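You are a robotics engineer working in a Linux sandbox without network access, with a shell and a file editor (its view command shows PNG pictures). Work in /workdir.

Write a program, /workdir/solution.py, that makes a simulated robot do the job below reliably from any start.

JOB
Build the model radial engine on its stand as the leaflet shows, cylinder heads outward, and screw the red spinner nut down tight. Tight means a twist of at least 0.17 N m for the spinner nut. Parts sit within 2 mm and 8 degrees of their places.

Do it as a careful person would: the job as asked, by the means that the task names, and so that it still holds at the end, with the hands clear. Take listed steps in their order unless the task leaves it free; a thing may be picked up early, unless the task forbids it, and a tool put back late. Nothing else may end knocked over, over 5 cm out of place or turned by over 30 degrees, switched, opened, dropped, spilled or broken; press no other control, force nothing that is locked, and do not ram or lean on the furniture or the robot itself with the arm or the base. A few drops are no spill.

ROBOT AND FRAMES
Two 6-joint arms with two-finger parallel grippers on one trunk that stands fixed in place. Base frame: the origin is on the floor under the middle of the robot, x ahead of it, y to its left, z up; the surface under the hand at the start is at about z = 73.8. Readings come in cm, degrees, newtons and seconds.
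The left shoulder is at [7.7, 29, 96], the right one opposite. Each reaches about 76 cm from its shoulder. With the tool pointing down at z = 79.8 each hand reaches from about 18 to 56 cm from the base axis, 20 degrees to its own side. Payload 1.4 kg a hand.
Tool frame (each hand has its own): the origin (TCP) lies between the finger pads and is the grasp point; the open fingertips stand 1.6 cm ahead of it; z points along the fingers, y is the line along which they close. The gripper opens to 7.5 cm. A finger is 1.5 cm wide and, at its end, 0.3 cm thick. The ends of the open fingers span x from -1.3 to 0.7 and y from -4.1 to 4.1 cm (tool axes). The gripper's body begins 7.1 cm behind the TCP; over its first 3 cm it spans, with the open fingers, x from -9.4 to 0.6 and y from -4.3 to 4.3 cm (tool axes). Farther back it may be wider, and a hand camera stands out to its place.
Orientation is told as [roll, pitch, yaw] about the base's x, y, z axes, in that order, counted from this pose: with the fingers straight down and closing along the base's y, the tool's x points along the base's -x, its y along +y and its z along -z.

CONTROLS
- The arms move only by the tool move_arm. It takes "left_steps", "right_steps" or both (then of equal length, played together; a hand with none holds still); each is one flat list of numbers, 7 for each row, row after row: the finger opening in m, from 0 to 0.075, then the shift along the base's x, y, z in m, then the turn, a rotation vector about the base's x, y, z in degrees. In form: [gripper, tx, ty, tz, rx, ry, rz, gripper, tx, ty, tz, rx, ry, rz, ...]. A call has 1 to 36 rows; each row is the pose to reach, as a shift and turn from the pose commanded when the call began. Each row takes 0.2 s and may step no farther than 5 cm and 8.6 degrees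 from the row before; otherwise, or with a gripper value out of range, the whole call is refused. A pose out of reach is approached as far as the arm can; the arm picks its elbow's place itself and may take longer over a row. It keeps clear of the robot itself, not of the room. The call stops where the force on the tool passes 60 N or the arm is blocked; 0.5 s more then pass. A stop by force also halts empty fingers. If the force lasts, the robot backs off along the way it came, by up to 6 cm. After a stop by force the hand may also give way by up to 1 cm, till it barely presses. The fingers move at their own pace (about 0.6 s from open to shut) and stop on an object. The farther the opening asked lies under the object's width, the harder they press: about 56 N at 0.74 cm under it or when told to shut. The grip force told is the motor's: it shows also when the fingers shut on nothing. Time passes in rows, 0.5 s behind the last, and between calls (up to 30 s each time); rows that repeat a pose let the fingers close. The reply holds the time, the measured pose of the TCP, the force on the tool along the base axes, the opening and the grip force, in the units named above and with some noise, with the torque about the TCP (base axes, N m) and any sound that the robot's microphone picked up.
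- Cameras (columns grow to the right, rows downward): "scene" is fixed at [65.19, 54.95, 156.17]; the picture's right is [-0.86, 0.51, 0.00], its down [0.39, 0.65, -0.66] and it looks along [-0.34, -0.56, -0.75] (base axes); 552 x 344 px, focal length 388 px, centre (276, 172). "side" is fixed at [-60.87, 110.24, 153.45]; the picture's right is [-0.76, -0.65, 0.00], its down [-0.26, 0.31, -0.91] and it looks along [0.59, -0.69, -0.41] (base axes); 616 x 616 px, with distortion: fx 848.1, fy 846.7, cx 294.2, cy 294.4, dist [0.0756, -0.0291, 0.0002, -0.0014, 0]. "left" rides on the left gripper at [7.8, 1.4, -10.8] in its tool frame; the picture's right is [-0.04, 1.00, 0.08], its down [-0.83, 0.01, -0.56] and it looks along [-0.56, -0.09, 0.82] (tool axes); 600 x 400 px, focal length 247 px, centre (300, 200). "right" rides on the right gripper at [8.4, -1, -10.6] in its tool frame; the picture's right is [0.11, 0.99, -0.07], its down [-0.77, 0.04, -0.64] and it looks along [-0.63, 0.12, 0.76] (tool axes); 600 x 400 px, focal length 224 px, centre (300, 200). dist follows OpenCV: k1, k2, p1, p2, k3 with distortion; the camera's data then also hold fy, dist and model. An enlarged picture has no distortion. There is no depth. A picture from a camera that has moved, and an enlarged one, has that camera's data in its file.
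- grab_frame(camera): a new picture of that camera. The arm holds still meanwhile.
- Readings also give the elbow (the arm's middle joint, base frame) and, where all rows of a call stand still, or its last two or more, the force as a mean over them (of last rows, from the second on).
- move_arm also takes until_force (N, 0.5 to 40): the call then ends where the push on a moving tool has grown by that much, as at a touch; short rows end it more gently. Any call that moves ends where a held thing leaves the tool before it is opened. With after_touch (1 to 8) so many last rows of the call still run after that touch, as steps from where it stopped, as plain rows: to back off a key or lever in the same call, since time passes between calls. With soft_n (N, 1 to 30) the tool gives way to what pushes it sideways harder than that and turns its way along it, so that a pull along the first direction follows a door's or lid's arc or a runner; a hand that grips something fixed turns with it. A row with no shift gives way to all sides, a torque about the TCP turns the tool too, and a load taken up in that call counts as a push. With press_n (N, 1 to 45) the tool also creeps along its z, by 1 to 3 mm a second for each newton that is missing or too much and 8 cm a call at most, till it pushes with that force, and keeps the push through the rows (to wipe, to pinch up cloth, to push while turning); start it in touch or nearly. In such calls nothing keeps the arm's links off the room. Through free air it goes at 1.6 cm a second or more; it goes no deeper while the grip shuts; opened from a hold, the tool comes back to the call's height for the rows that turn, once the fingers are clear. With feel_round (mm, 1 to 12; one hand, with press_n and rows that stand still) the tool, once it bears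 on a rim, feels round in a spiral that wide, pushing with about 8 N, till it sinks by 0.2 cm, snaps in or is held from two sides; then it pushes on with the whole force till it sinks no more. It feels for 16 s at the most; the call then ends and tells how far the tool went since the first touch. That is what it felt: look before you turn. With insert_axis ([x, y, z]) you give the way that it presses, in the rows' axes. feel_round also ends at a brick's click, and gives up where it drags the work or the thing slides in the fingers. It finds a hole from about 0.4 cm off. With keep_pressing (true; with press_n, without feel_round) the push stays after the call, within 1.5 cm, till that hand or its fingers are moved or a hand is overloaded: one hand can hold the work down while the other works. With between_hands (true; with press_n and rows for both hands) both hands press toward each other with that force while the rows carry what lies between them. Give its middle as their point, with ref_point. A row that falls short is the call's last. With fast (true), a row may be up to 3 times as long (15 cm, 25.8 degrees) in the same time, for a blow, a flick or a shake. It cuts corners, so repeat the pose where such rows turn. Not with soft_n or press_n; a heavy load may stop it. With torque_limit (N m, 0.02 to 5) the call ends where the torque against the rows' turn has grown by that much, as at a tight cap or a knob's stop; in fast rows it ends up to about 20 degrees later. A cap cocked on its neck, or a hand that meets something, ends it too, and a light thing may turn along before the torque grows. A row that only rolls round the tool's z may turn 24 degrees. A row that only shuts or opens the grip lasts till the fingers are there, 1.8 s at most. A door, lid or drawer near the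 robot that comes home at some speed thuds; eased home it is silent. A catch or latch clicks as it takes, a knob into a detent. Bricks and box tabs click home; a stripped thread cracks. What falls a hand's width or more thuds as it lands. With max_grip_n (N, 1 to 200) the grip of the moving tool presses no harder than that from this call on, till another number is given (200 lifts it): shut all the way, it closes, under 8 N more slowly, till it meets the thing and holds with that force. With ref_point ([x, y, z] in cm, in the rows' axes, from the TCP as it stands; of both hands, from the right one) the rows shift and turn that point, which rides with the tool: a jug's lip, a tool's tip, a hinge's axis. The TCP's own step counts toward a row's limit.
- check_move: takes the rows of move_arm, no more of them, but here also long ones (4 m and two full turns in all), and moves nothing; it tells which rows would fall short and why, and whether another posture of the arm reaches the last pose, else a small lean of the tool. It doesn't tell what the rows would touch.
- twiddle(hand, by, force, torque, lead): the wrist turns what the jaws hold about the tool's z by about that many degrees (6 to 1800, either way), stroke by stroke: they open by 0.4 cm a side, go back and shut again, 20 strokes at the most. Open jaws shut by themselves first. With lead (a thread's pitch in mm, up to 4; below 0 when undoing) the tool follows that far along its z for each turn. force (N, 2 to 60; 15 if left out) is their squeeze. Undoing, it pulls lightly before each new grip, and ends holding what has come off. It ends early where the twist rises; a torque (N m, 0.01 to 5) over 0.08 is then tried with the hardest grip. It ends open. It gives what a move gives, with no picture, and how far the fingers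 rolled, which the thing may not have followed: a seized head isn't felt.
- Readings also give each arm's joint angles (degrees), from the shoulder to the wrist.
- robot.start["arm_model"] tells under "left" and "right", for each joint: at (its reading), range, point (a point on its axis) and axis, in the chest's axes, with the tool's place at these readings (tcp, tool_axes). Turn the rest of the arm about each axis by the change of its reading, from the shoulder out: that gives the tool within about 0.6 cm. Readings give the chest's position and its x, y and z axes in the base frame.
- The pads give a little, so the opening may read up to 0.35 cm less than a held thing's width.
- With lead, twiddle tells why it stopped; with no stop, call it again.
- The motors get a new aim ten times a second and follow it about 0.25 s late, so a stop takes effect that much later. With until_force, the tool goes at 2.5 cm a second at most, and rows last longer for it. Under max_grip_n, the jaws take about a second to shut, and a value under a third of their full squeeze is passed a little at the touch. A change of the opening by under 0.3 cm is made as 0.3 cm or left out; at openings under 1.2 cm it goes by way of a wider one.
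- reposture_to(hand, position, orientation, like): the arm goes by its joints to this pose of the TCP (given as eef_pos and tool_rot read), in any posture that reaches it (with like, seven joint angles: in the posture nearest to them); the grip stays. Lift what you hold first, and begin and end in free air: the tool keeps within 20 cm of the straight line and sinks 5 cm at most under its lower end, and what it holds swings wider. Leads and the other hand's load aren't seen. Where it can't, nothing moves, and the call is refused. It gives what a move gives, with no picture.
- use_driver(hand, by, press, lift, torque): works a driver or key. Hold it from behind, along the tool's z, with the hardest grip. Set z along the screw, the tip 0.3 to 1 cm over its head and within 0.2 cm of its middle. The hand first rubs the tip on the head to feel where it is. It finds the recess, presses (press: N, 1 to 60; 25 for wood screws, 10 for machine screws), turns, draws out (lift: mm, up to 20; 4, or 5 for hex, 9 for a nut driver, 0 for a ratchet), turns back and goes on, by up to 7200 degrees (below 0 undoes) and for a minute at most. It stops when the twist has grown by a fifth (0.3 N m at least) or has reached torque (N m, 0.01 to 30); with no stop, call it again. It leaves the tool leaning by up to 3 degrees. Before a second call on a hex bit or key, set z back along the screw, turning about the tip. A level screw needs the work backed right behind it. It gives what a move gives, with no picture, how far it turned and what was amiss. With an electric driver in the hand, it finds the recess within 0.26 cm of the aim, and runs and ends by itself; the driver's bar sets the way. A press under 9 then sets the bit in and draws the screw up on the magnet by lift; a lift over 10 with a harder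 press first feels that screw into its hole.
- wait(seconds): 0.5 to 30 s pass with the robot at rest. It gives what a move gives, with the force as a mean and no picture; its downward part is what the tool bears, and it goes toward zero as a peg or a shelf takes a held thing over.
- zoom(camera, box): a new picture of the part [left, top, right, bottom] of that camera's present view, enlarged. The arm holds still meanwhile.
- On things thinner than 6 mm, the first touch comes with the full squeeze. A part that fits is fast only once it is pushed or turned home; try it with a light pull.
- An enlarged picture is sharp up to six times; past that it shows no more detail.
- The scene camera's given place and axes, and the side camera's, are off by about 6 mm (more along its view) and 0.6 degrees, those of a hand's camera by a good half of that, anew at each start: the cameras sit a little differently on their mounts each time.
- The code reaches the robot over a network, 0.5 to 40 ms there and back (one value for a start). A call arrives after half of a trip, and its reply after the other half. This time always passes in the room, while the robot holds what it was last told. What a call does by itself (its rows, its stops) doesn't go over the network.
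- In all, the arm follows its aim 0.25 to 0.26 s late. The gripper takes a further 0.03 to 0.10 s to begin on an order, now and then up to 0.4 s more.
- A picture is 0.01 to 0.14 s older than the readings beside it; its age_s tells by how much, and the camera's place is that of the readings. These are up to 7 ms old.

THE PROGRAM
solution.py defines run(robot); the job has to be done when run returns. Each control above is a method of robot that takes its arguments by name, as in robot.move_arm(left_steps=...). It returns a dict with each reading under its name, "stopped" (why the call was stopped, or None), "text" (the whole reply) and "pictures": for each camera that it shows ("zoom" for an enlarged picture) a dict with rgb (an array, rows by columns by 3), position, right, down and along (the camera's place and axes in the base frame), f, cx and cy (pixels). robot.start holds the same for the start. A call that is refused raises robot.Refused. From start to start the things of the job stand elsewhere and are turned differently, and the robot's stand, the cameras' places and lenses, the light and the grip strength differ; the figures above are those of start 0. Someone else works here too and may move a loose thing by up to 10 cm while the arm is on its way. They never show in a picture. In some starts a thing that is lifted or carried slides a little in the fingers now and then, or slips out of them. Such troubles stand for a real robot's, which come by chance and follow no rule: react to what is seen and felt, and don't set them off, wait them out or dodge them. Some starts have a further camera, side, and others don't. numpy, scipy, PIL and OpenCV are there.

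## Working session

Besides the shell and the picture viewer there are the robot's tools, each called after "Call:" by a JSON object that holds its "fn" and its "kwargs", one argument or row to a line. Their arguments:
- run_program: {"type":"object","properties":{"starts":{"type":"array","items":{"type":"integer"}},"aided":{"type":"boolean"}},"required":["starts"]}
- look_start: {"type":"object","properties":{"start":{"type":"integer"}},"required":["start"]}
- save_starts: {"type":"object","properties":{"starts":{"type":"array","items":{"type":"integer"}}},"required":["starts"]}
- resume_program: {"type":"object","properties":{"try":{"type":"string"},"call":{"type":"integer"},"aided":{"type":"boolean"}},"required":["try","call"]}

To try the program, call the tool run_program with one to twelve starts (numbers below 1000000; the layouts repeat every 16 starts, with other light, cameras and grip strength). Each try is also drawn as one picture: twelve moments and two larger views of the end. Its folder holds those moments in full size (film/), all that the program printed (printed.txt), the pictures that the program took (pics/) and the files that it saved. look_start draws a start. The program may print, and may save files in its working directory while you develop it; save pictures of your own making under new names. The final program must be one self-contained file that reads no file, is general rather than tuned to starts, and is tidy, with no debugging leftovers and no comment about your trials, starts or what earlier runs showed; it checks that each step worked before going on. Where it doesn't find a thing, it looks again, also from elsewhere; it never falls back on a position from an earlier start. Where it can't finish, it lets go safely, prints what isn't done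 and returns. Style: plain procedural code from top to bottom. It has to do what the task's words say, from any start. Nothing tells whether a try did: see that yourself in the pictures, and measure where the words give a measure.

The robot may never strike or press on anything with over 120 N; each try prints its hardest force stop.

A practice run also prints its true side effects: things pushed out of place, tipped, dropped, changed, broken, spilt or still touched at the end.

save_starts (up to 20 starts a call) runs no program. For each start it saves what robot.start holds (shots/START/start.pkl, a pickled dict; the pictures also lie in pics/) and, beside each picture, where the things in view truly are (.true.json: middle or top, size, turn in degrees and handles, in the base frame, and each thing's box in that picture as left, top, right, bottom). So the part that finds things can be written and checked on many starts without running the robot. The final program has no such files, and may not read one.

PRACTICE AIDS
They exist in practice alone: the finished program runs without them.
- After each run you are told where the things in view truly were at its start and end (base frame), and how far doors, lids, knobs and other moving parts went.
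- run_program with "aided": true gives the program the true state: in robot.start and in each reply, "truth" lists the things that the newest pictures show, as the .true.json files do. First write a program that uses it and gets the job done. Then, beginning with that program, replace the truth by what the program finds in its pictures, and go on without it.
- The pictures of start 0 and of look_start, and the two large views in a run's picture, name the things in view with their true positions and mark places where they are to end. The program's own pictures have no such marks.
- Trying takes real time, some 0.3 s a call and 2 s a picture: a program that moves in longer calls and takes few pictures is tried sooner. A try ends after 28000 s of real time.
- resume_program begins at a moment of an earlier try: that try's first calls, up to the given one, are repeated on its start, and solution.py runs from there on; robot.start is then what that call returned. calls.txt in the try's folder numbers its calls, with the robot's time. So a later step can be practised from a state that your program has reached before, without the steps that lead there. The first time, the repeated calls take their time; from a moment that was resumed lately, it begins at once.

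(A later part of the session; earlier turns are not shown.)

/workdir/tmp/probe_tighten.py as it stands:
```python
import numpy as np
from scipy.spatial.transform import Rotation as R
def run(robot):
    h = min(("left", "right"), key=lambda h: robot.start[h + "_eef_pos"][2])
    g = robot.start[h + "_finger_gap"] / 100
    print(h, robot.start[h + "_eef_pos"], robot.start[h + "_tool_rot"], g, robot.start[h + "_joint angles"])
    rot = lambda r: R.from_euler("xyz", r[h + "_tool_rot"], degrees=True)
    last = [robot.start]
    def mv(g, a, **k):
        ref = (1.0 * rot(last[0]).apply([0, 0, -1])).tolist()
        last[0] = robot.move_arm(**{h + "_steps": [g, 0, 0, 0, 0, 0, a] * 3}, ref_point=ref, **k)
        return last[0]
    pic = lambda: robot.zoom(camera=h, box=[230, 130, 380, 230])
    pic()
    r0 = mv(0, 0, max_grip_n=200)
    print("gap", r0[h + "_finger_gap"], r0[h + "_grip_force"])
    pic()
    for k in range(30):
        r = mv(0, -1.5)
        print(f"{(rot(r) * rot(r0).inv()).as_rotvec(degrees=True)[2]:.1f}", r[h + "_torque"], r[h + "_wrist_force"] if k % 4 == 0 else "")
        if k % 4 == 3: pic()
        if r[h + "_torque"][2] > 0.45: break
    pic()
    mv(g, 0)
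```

Call:
{"fn": "resume_program", "kwargs": {
  "try": "034_start2015",
  "call": 805
}}

```text
start 2015: the program ran to its end; ended at 1295 s after 43 calls; force stops 0; side effects: none; picture: runs/043_start2015/film.png
truly, at the start (base frame, cm): engine stand middle [52.5, 1.8, 77.4], turned -71.0 degrees; model crankshaft middle [57.0, 35.4, 79.2], turned 103.0 degrees; finned cylinder middle [66.3, -19.8, 75.9], turned 149.0 degrees; finned cylinder middle [40.5, -8.8, 75.9], turned -24.0 degrees; finned cylinder middle [48.7, 42.3, 75.1], turned -19.0 degrees; finned cylinder middle [43.3, 29.3, 75.9], turned 77.0 degrees; finned cylinder middle [63.5, -11.2, 75.9], turned -38.0 degrees; finned cylinder middle [55.6, 29.7, 75.9], turned 170.0 degrees; finned cylinder middle [60.7, 38.3, 75.9], turned 146.0 degrees; finned cylinder middle [66.2, -40.0, 74.9], turned -13.0 degrees; finned cylinder middle [60.2, 22.4, 75.9], turned 47.0 degrees; ignition ring middle [54.4, -19.7, 75.0], turned 155.0 degrees; large brass gear middle [57.8, -27.9, 75.1], turned 140.0 degrees; gear cover middle [36.4, 27.0, 75.2], turned -4.0 degrees; small steel gear middle [48.1, -32.6, 75.0], turned 121.0 degrees; nose case middle [40.3, -19.7, 75.2], turned -161.0 degrees
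truly, at the end (base frame, cm): engine stand middle [52.5, 1.8, 77.4], turned -72.0 degrees; finned cylinder middle [51.1, -4.9, 78.8], turned -102.0 degrees; finned cylinder middle [59.0, -0.7, 78.8], turned -22.0 degrees; finned cylinder middle [56.1, 7.7, 78.8], turned 59.0 degrees; finned cylinder middle [59.0, 4.0, 78.8], turned 19.0 degrees; finned cylinder middle [55.8, -4.2, 78.8], turned -62.0 degrees; finned cylinder middle [51.5, 8.6, 78.8], turned 98.0 degrees; finned cylinder middle [47.1, -2.5, 78.8], turned -142.0 degrees; finned cylinder middle [47.4, 6.4, 78.8], turned 139.0 degrees; finned cylinder middle [45.6, 2.0, 78.8], turned 178.0 degrees; ignition ring middle [52.6, 1.9, 80.8], turned -166.0 degrees; large brass gear middle [52.5, 1.8, 80.9], turned 179.0 degrees; gear cover middle [52.5, 1.9, 82.2], turned 43.0 degrees; small steel gear middle [52.5, 1.9, 83.4], turned 109.0 degrees; nose case middle [52.5, 1.9, 84.6], turned 159.0 degrees; propeller collar middle [52.5, 1.9, 85.8], turned -99.0 degrees
left [52.07, 0.89, 91.04] [-6.5, -40.4, 18.5] 0.0361 [37.6, 42.1, 0.0, 67.9, 39.0, 118.1, 45.8]
gap 2.29 57.0
-1.0 [0.0, 0.19, 0.16] [2.3, -2.9, 3.7]
-1.5 [0.03, 0.17, 0.37] 
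-3.0 [0.02, 0.1, 0.36] 
-4.3 [0.07, 0.13, 0.38] 
-5.5 [0.04, 0.18, 0.36] [1.8, -4.4, 4.8]
-7.3 [0.08, 0.13, 0.39] 
-8.6 [0.06, 0.11, 0.42] 
-10.1 [0.08, 0.06, 0.38] 
-12.7 [0.09, 0.07, 0.03] [2.7, -3.2, 3.0]
-14.2 [-0.01, -0.03, 0.0] 
-15.2 [-0.01, 0.01, 0.03] 
-16.3 [0.01, 0.02, 0.05] 
-18.0 [0.07, 0.07, 0.03] [4.4, -3.4, 2.7]
-19.2 [0.09, 0.12, 0.08] 
-20.9 [0.08, 0.1, 0.08] 
-22.6 [0.07, 0.03, 0.03] 
-23.9 [0.1, 0.04, 0.1] [4.2, -2.0, 1.2]
-25.6 [0.04, 0.04, 0.08] 
-27.1 [0.03, 0.02, 0.07] 
-28.4 [0.05, 0.07, 0.05] 
-29.9 [-0.01, 0.01, 0.06] [2.1, -0.9, 0.5]
-31.6 [0.05, 0.08, 0.04] 
-33.1 [0.01, 0.04, 0.04] 
-34.4 [0.03, 0.05, 0.08] 
-36.1 [0.05, 0.05, 0.1] [3.5, -1.9, 1.4]
-38.0 [0.06, 0.08, 0.02] 
-39.4 [0.08, 0.03, 0.03] 
-40.8 [0.0, 0.02, 0.09] 
-42.2 [0.0, -0.03, 0.06] [0.4, -1.9, -0.1]
-43.8 [-0.01, -0.03, 0.07]
```

```bash
cd /workdir && cp tmp/probe_tighten.py solution.py
```

```text
(no output)
```

Call:
{"fn": "resume_program", "kwargs": {
  "try": "035_start3015",
  "call": 715
}}

```text
start 3015: the program ran to its end; ended at 1178 s after 13 calls; force stops 0; side effects: none; picture: runs/044_start3015/film.png
truly, at the start (base frame, cm): engine stand middle [40.9, -5.0, 77.8], turned -86.0 degrees; model crankshaft middle [47.4, 26.8, 79.7], turned 1.0 degrees; finned cylinder middle [54.6, -36.9, 76.2], turned 70.0 degrees; finned cylinder middle [32.3, -18.3, 76.2], turned 18.0 degrees; finned cylinder middle [27.6, -0.7, 76.2], turned -18.0 degrees; finned cylinder middle [33.3, 21.3, 76.2], turned 104.0 degrees; finned cylinder middle [50.0, -16.9, 76.2], turned 117.0 degrees; finned cylinder middle [45.4, 20.5, 76.2], turned -107.0 degrees; finned cylinder middle [53.0, 19.6, 76.2], turned 123.0 degrees; finned cylinder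 middle [43.9, -38.8, 76.2], turned -175.0 degrees; finned cylinder middle [25.1, 23.0, 76.2], turned -95.0 degrees; ignition ring middle [41.6, -25.3, 75.2], turned -173.0 degrees; large brass gear middle [35.1, -37.6, 75.4], turned 47.0 degrees; gear cover middle [23.1, -10.3, 75.2], turned -16.0 degrees; small steel gear middle [35.4, -30.2, 75.3], turned 119.0 degrees; nose case middle [50.4, -23.7, 75.4], turned 99.0 degrees
truly, at the end (base frame, cm): engine stand middle [40.9, -4.9, 77.8], turned -87.0 degrees; model crankshaft middle [40.9, -4.9, 84.6], turned -88.0 degrees; finned cylinder middle [36.9, 1.1, 79.3], turned 123.0 degrees; finned cylinder middle [48.2, -4.5, 79.3], turned 3.0 degrees; finned cylinder middle [34.2, -7.8, 79.3], turned -157.0 degrees; finned cylinder middle [41.8, 2.3, 79.3], turned 83.0 degrees; finned cylinder middle [46.6, -9.3, 79.3], turned -37.0 degrees; finned cylinder middle [33.9, -2.9, 79.3], turned 164.0 degrees; finned cylinder middle [37.6, -11.4, 79.3], turned -117.0 degrees; finned cylinder middle [42.5, -12.0, 79.3], turned -77.0 degrees; finned cylinder middle [46.2, 0.1, 79.3], turned 43.0 degrees; ignition ring middle [40.9, -4.9, 81.3], turned -163.0 degrees; large brass gear middle [40.9, -4.9, 81.5], turned 35.0 degrees; gear cover middle [40.9, -4.9, 82.8], turned -40.0 degrees; small steel gear middle [40.9, -4.9, 84.1], turned 92.0 degrees; nose case middle [40.9, -4.9, 85.4], turned 114.0 degrees
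right [40.81, -4.85, 90.71] [-0.2, -7.8, 104.4] 0.0377 [38.4, 37.6, 0.0, 70.2, 68.9, 82.9, -65.7]
gap 2.45 51.0
-1.0 [0.0, 0.03, 0.14] [-2.2, -1.2, 0.3]
-1.3 [-0.01, 0.02, 0.29] 
-2.2 [-0.04, 0.07, 0.36] 
-3.6 [0.0, 0.06, 0.42] 
-5.0 [-0.02, 0.05, 0.43] [-0.4, -1.4, 0.9]
-6.5 [0.0, 0.02, 0.43] 
-7.7 [-0.02, 0.08, 0.47]
```

Call:
{"fn": "resume_program", "kwargs": {
  "try": "035_start3011",
  "call": 728
}}

```text
start 3011: the program ran to its end; ended at 1181 s after 8 calls; force stops 0; side effects: none; picture: runs/045_start3011/film.png
truly, at the start (base frame, cm): engine stand middle [46.5, -21.2, 78.4], turned -167.0 degrees; model crankshaft middle [59.2, 16.4, 80.4], turned -167.0 degrees; finned cylinder middle [51.7, -45.8, 76.9], turned -12.0 degrees; finned cylinder middle [42.4, 0.1, 76.9], turned 178.0 degrees; finned cylinder middle [33.8, -2.7, 76.9], turned -139.0 degrees; finned cylinder middle [45.2, 14.1, 76.9], turned 119.0 degrees; finned cylinder middle [23.2, -39.7, 76.6], turned 172.0 degrees; finned cylinder middle [58.5, 5.9, 76.9], turned -42.0 degrees; finned cylinder middle [61.2, -1.3, 76.9], turned -128.0 degrees; finned cylinder middle [45.0, -52.3, 76.9], turned 139.0 degrees; finned cylinder middle [39.1, 18.2, 76.9], turned 138.0 degrees; ignition ring middle [50.0, -38.2, 75.9], turned 59.0 degrees; large brass gear middle [41.4, 8.0, 76.0], turned -160.0 degrees; gear cover middle [33.4, -48.6, 76.1], turned -125.0 degrees; small steel gear middle [38.9, -38.6, 75.9], turned 159.0 degrees; nose case middle [35.2, -34.5, 76.1], turned -107.0 degrees
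truly, at the end (base frame, cm): engine stand middle [46.6, -21.3, 78.4], turned -167.0 degrees; model crankshaft middle [46.6, -21.3, 85.3], turned -169.0 degrees; finned cylinder middle [53.9, -20.9, 79.9], turned 3.0 degrees; finned cylinder middle [47.5, -14.0, 79.9], turned 83.0 degrees; finned cylinder middle [48.1, -28.4, 79.9], turned -78.0 degrees; finned cylinder middle [52.3, -25.7, 79.9], turned -38.0 degrees; finned cylinder middle [39.8, -24.1, 79.9], turned -157.0 degrees; finned cylinder middle [39.6, -19.1, 79.9], turned 163.0 degrees; finned cylinder middle [43.2, -27.7, 79.9], turned -118.0 degrees; finned cylinder middle [42.6, -15.1, 79.9], turned 122.0 degrees; finned cylinder middle [51.9, -16.3, 79.9], turned 42.0 degrees; ignition ring middle [46.6, -21.3, 82.0], turned 65.0 degrees; large brass gear middle [46.6, -21.3, 82.1], turned 168.0 degrees; gear cover middle [46.6, -21.3, 83.5], turned -53.0 degrees; small steel gear middle [46.6, -21.3, 84.8], turned -141.0 degrees; nose case middle [46.6, -21.3, 86.1], turned -68.0 degrees
right [46.79, -20.99, 91.66] [-2.1, 1.6, 87.6] 0.037200000000000004 [19.0, 35.6, 0.0, 72.6, 70.5, 92.3, -68.7]
gap 2.54 57.8
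-0.8 [0.06, 0.03, 0.11] [-3.1, -0.8, 0.3]
-1.2 [0.0, 0.02, 0.33] 
-1.5 [0.02, -0.06, 0.54]
```

Call:
{"fn": "resume_program", "kwargs": {
  "try": "035_start3010",
  "call": 713
}}

```text
start 3010: the program ran to its end; ended at 1110 s after 8 calls; force stops 0; side effects: none; picture: runs/046_start3010/film.png
truly, at the start (base frame, cm): engine stand middle [42.1, -8.2, 77.6], turned -93.0 degrees; model crankshaft middle [56.3, 21.7, 79.5], turned 123.0 degrees; finned cylinder middle [44.3, -46.0, 76.1], turned 150.0 degrees; finned cylinder middle [28.0, -18.7, 76.1], turned 63.0 degrees; finned cylinder middle [51.0, 28.1, 76.1], turned 173.0 degrees; finned cylinder middle [40.2, 19.5, 76.1], turned 158.0 degrees; finned cylinder middle [21.7, -21.3, 76.1], turned -50.0 degrees; finned cylinder middle [53.8, 12.1, 76.1], turned -94.0 degrees; finned cylinder middle [34.9, 13.0, 76.1], turned -112.0 degrees; finned cylinder middle [45.2, -35.4, 76.1], turned -77.0 degrees; finned cylinder middle [26.0, -8.3, 76.1], turned 10.0 degrees; ignition ring middle [37.0, -30.4, 75.1], turned -106.0 degrees; large brass gear middle [29.5, 1.8, 75.3], turned -146.0 degrees; gear cover middle [31.7, -40.9, 75.3], turned 46.0 degrees; small steel gear middle [21.3, -39.8, 75.2], turned 22.0 degrees; nose case middle [30.3, -26.2, 75.3], turned 127.0 degrees
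truly, at the end (base frame, cm): engine stand middle [42.1, -8.1, 77.6], turned -93.0 degrees; model crankshaft middle [42.1, -8.1, 84.3], turned 85.0 degrees; finned cylinder middle [42.9, -15.2, 79.1], turned -83.0 degrees; finned cylinder middle [49.2, -8.6, 79.1], turned -3.0 degrees; finned cylinder middle [38.9, -1.7, 79.1], turned 117.0 degrees; finned cylinder middle [43.7, -1.2, 79.1], turned 77.0 degrees; finned cylinder middle [35.3, -10.2, 79.1], turned -163.0 degrees; finned cylinder middle [38.2, -14.1, 79.1], turned -125.0 degrees; finned cylinder middle [35.5, -5.4, 79.1], turned 157.0 degrees; finned cylinder middle [47.8, -3.8, 79.1], turned 37.0 degrees; finned cylinder middle [47.3, -13.0, 79.1], turned -43.0 degrees; ignition ring middle [42.1, -8.1, 81.1], turned -107.0 degrees; large brass gear middle [42.1, -8.2, 81.2], turned 178.0 degrees; gear cover middle [42.1, -8.2, 82.6], turned -91.0 degrees; small steel gear middle [42.1, -8.2, 83.8], turned -87.0 degrees; nose case middle [42.1, -8.2, 85.1], turned 92.0 degrees
right [42.38, -7.92, 90.64] [-0.9, -5.4, 109.7] 0.0364 [35.0, 36.1, 0.0, 73.0, 68.6, 85.0, -74.6]
gap 2.45 51.6
-0.5 [-0.07, 0.07, 0.19] [-2.4, -2.5, 0.2]
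-0.8 [-0.03, 0.01, 0.38] 
-1.2 [-0.05, 0.09, 0.61]
```

Call:
{"fn": "resume_program", "kwargs": {
  "try": "035_start3009",
  "call": 719
}}

```text
start 3009: the program ran to its end; ended at 1191 s after 17 calls; force stops 0; side effects: none; picture: runs/047_start3009/film.png
truly, at the start (base frame, cm): engine stand middle [41.8, -10.1, 78.3], turned -88.0 degrees; model crankshaft middle [49.9, 23.0, 80.3], turned 75.0 degrees; finned cylinder middle [33.5, -39.0, 76.7], turned -88.0 degrees; finned cylinder middle [26.6, -23.0, 76.7], turned -51.0 degrees; finned cylinder middle [29.8, 13.4, 76.7], turned -96.0 degrees; finned cylinder middle [35.3, 21.2, 76.7], turned -97.0 degrees; finned cylinder middle [27.1, -10.7, 76.7], turned -65.0 degrees; finned cylinder middle [52.5, 16.9, 76.7], turned 164.0 degrees; finned cylinder middle [53.9, 2.7, 76.7], turned 74.0 degrees; finned cylinder middle [45.9, -45.2, 76.7], turned -163.0 degrees; finned cylinder middle [24.7, 9.0, 76.3], turned -159.0 degrees; ignition ring middle [40.3, -27.6, 75.7], turned 142.0 degrees; large brass gear middle [24.0, -33.4, 75.8], turned 173.0 degrees; gear cover middle [24.8, 1.0, 75.6], turned -159.0 degrees; small steel gear middle [24.0, -39.3, 75.7], turned 69.0 degrees; nose case middle [37.4, -43.8, 75.9], turned -71.0 degrees
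truly, at the end (base frame, cm): engine stand middle [41.9, -10.0, 78.3], turned -88.0 degrees; model crankshaft middle [41.9, -10.0, 85.4], turned 1.0 degrees; finned cylinder middle [47.5, -5.0, 79.9], turned 43.0 degrees; finned cylinder middle [47.8, -14.8, 79.9], turned -38.0 degrees; finned cylinder middle [43.5, -17.5, 79.9], turned -78.0 degrees; finned cylinder middle [34.7, -7.7, 79.9], turned 163.0 degrees; finned cylinder middle [49.5, -9.7, 79.9], turned 2.0 degrees; finned cylinder middle [42.9, -2.6, 79.9], turned 82.0 degrees; finned cylinder middle [34.9, -12.9, 79.9], turned -158.0 degrees; finned cylinder middle [37.8, -3.6, 79.9], turned 123.0 degrees; finned cylinder middle [38.3, -16.7, 79.9], turned -118.0 degrees; ignition ring middle [41.9, -10.0, 82.0], turned 13.0 degrees; large brass gear middle [41.9, -10.0, 82.2], turned 0.0 degrees; gear cover middle [41.9, -10.0, 83.6], turned -82.0 degrees; small steel gear middle [41.8, -10.0, 84.9], turned -109.0 degrees; nose case middle [41.8, -10.0, 86.3], turned 9.0 degrees
right [41.86, -10.5, 91.63] [2.6, -9.4, 101.1] 0.0385 [30.3, 34.1, 0.0, 73.6, 71.7, 80.3, -70.9]
gap 2.55 51.2
-0.8 [0.0, 0.09, 0.15] [-0.7, 0.4, 0.9]
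-1.1 [-0.02, 0.08, 0.3] 
-2.0 [0.01, 0.09, 0.41] 
-3.1 [0.0, 0.08, 0.4] 
-4.8 [0.03, 0.12, 0.42] [1.8, 1.5, 1.1]
-6.0 [0.02, 0.17, 0.41] 
-7.9 [0.03, 0.08, 0.4] 
-9.3 [0.0, 0.1, 0.42] 
-10.3 [0.01, 0.11, 0.39] [1.6, 0.6, 0.2]
-11.8 [-0.04, 0.1, 0.46]
```

Call:
{"fn": "resume_program", "kwargs": {
  "try": "035_start3008",
  "call": 721
}}

```text
start 3008: the program ran to its end; ended at 1181 s after 16 calls; force stops 0; side effects: none; picture: runs/048_start3008/film.png
truly, at the start (base frame, cm): engine stand middle [47.3, -0.6, 77.5], turned -83.0 degrees; model crankshaft middle [45.9, 31.8, 79.3], turned -119.0 degrees; finned cylinder middle [41.4, -35.3, 76.1], turned 159.0 degrees; finned cylinder middle [54.9, -18.3, 76.1], turned -152.0 degrees; finned cylinder middle [43.2, -16.3, 76.1], turned 165.0 degrees; finned cylinder middle [31.5, 25.2, 76.1], turned -41.0 degrees; finned cylinder middle [30.2, -1.3, 76.1], turned -71.0 degrees; finned cylinder middle [49.7, 23.4, 76.1], turned 39.0 degrees; finned cylinder middle [38.6, 34.5, 76.1], turned -8.0 degrees; finned cylinder middle [50.1, -33.8, 76.1], turned 26.0 degrees; finned cylinder middle [56.1, 22.3, 76.1], turned -132.0 degrees; ignition ring middle [61.1, -29.2, 75.2], turned 143.0 degrees; large brass gear middle [49.3, -44.3, 74.9], turned 165.0 degrees; gear cover middle [25.4, 11.7, 75.2], turned 156.0 degrees; small steel gear middle [44.2, -24.0, 75.2], turned 95.0 degrees; nose case middle [34.9, -35.7, 75.4], turned 102.0 degrees
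truly, at the end (base frame, cm): engine stand middle [47.3, -0.5, 77.5], turned -96.0 degrees; model crankshaft middle [47.3, -0.5, 83.8], turned 173.0 degrees; finned cylinder middle [41.3, 2.4, 78.9], turned 154.0 degrees; finned cylinder middle [43.4, -5.9, 78.9], turned -125.0 degrees; finned cylinder middle [47.8, -7.2, 78.9], turned -86.0 degrees; finned cylinder middle [52.9, 3.3, 78.9], turned 34.0 degrees; finned cylinder middle [44.5, 5.7, 78.9], turned 114.0 degrees; finned cylinder middle [54.0, -1.2, 78.9], turned -6.0 degrees; finned cylinder middle [40.8, -2.1, 78.9], turned -166.0 degrees; finned cylinder middle [52.0, -5.3, 78.9], turned -46.0 degrees; finned cylinder middle [49.1, 5.9, 78.9], turned 74.0 degrees; ignition ring middle [47.4, -0.4, 80.8], turned 174.0 degrees; large brass gear middle [47.3, -0.5, 81.0], turned -103.0 degrees; gear cover middle [47.3, -0.5, 82.2], turned -27.0 degrees; small steel gear middle [47.3, -0.5, 83.4], turned 144.0 degrees; nose case middle [47.3, -0.5, 84.6], turned 56.0 degrees
right [47.23, -1.5, 89.88] [3.7, -40.1, 100.6] 0.0359 [26.2, 50.5, 0.0, 53.5, 67.7, 50.5, -72.7]
gap 2.29 56.0
-0.9 [-0.06, 0.05, 0.19] [5.9, 0.4, 1.9]
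-1.6 [-0.14, 0.09, 0.43] 
-3.0 [-0.07, 0.08, 0.41] 
-4.2 [-0.12, 0.05, 0.43] 
-5.8 [-0.07, 0.08, 0.43] [6.6, 1.2, 2.0]
-7.5 [-0.06, 0.13, 0.44] 
-8.8 [-0.15, 0.11, 0.43] 
-10.1 [-0.07, 0.09, 0.39] 
-11.4 [-0.07, 0.1, 0.46] [1.7, -0.4, -0.1]
```

Call:
{"fn": "resume_program", "kwargs": {
  "try": "034_start2014",
  "call": 688
}}

```text
start 2014: the program ran to its end; ended at 1101 s after 8 calls; force stops 0; side effects: none; picture: runs/049_start2014/film.png
truly, at the start (base frame, cm): engine stand middle [39.4, -3.7, 78.3], turned -110.0 degrees; model crankshaft middle [49.5, 28.4, 80.1], turned -54.0 degrees; finned cylinder middle [45.9, -45.6, 76.0], turned -144.0 degrees; finned cylinder middle [22.0, -15.2, 76.9], turned -169.0 degrees; finned cylinder middle [25.8, -1.2, 76.9], turned 18.0 degrees; finned cylinder middle [32.2, 26.9, 76.9], turned -25.0 degrees; finned cylinder middle [43.9, -15.8, 76.9], turned 38.0 degrees; finned cylinder middle [47.3, 21.2, 76.9], turned -15.0 degrees; finned cylinder middle [21.1, 9.7, 76.6], turned -11.0 degrees; finned cylinder middle [30.4, -39.1, 76.9], turned -141.0 degrees; finned cylinder middle [43.9, 15.8, 76.9], turned 161.0 degrees; ignition ring middle [39.9, -25.6, 76.0], turned -74.0 degrees; large brass gear middle [24.5, 29.5, 76.1], turned -14.0 degrees; gear cover middle [23.4, -34.8, 76.1], turned -133.0 degrees; small steel gear middle [30.9, -33.0, 76.0], turned -16.0 degrees; nose case middle [19.5, -27.8, 76.1], turned -39.0 degrees
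truly, at the end (base frame, cm): engine stand middle [39.4, -3.7, 78.3], turned -110.0 degrees; model crankshaft middle [39.4, -3.7, 84.5], turned -111.0 degrees; finned cylinder middle [42.8, -9.5, 79.7], turned -60.0 degrees; finned cylinder middle [32.8, -3.7, 79.7], turned -180.0 degrees; finned cylinder middle [38.3, -10.3, 79.7], turned -100.0 degrees; finned cylinder middle [45.7, -1.4, 79.7], turned 20.0 degrees; finned cylinder middle [45.7, -6.0, 79.7], turned -20.0 degrees; finned cylinder middle [42.8, 2.1, 79.7], turned 60.0 degrees; finned cylinder middle [34.3, -8.0, 79.7], turned -140.0 degrees; finned cylinder middle [34.2, 0.6, 79.7], turned 140.0 degrees; finned cylinder middle [38.3, 2.9, 79.7], turned 100.0 degrees; ignition ring middle [39.4, -3.7, 81.6], turned -33.0 degrees; large brass gear middle [39.4, -3.7, 81.7], turned 13.0 degrees; gear cover middle [39.4, -3.7, 82.9], turned -2.0 degrees; small steel gear middle [39.4, -3.7, 84.1], turned -154.0 degrees; nose case middle [39.4, -3.7, 85.3], turned 135.0 degrees
right [39.6, -4.37, 90.24] [1.8, -7.8, 112.4] 0.0352 [39.8, 37.7, 0.0, 71.0, 70.7, 82.0, -72.7]
gap 2.31 60.2
-0.7 [-0.05, 0.03, 0.15] [-2.5, -2.5, 0.0]
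-1.2 [-0.01, 0.06, 0.36] 
-1.6 [-0.02, 0.03, 0.47]
```

```bash
cd /workdir && cp tmp/final_b.py solution.py && cmp solution.py tmp/final_b.py && python3 dev/lint.py
```

```text
unused globals {'run'}
no doc []
long [] lines 2054
```

```bash
cd /workdir && python3 - <<'E'
import glob,os,cv2,numpy as np
rows=[]
for d in ['043_start2015','047_start3009','044_start3015']:
    fs=sorted(glob.glob('runs/'+d+'/pics/*zoom*.png'),key=lambda f:int(os.path.basename(f).split('_')[0]))
    print(d,len(fs)); ims=[]
    for f in fs[1:5]:
        im=cv2.imread(f); im=(255*(im/255.)**.6).astype('uint8')[:320,120:480].copy(); cv2.putText(im,d+' '+os.path.basename(f)[:3],(3,310),0,.5,(0,255,255),1); ims.append(im)
    while len(ims)<4: ims.append(ims[0]*0)
    rows.append(np.hstack(ims))
cv2.imwrite('tmp/m.png',np.vstack(rows))
E
cmp solution.py tmp/final_b.py && python3 -c "import ast;ast.parse(open('solution.py').read());print('ok')"; grep -nE "open\(|pickle|truth|imwrite|print\(" solution.py; sed -n 1,22p solution.py
```

```text
043_start2015 10
047_start3009 5
044_start3015 4
ok
2049:        print("Can't go on:", trouble)
2054:    print("Not done: " + ", ".join(undone) + "." if undone else "The engine is built and its spinner nut is tight.")
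"""Builds the model radial engine on its stand and screws its spinner nut tight.

Everything is found by fitting the edges of known shapes to the hand cameras' pictures. The stand, seen from several
places, also gives the arms' errors and the kit's size. Each part is then looked at, gripped, measured in the fingers
against the engine, lowered into its seat and looked at again; what is moved or dropped is searched for anew.

Lengths are in cm, angles in degrees, poses are 4 x 4 matrices. The record w holds all that is known of the world.
"""
from itertools import product
from types import SimpleNamespace as Record

import cv2
import numpy as np
from scipy import ndimage
from scipy.optimize import least_squares
from scipy.sparse.csgraph import dijkstra
from scipy.spatial import ConvexHull
from scipy.spatial.distance import cdist
from scipy.spatial.transform import Rotation


# ---------------------------------------------------------------- geometry
```

View /workdir/tmp/m.png

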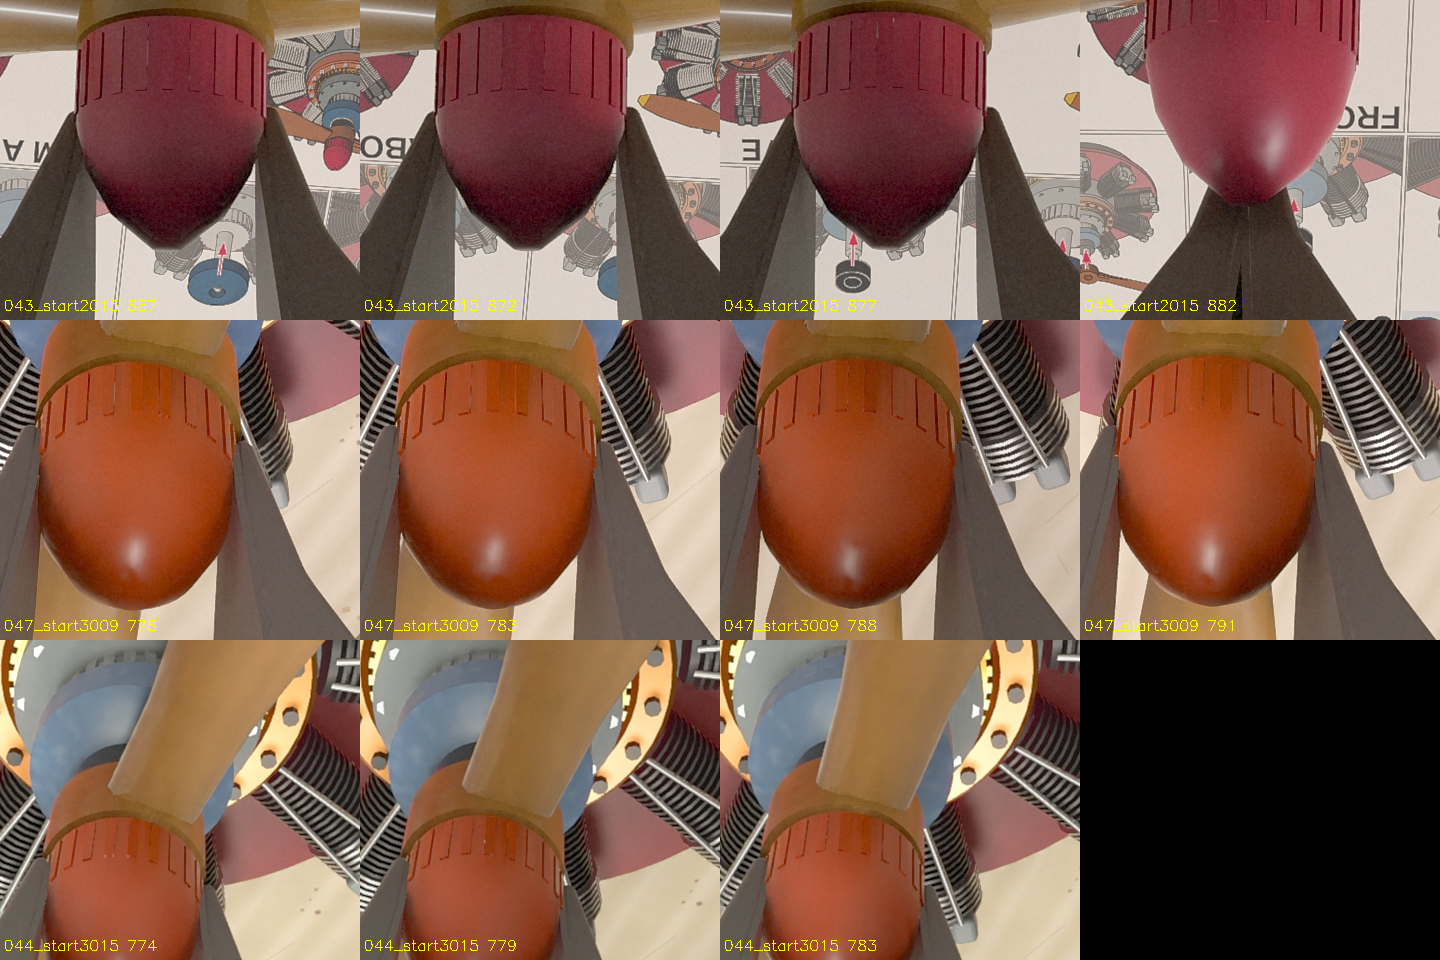

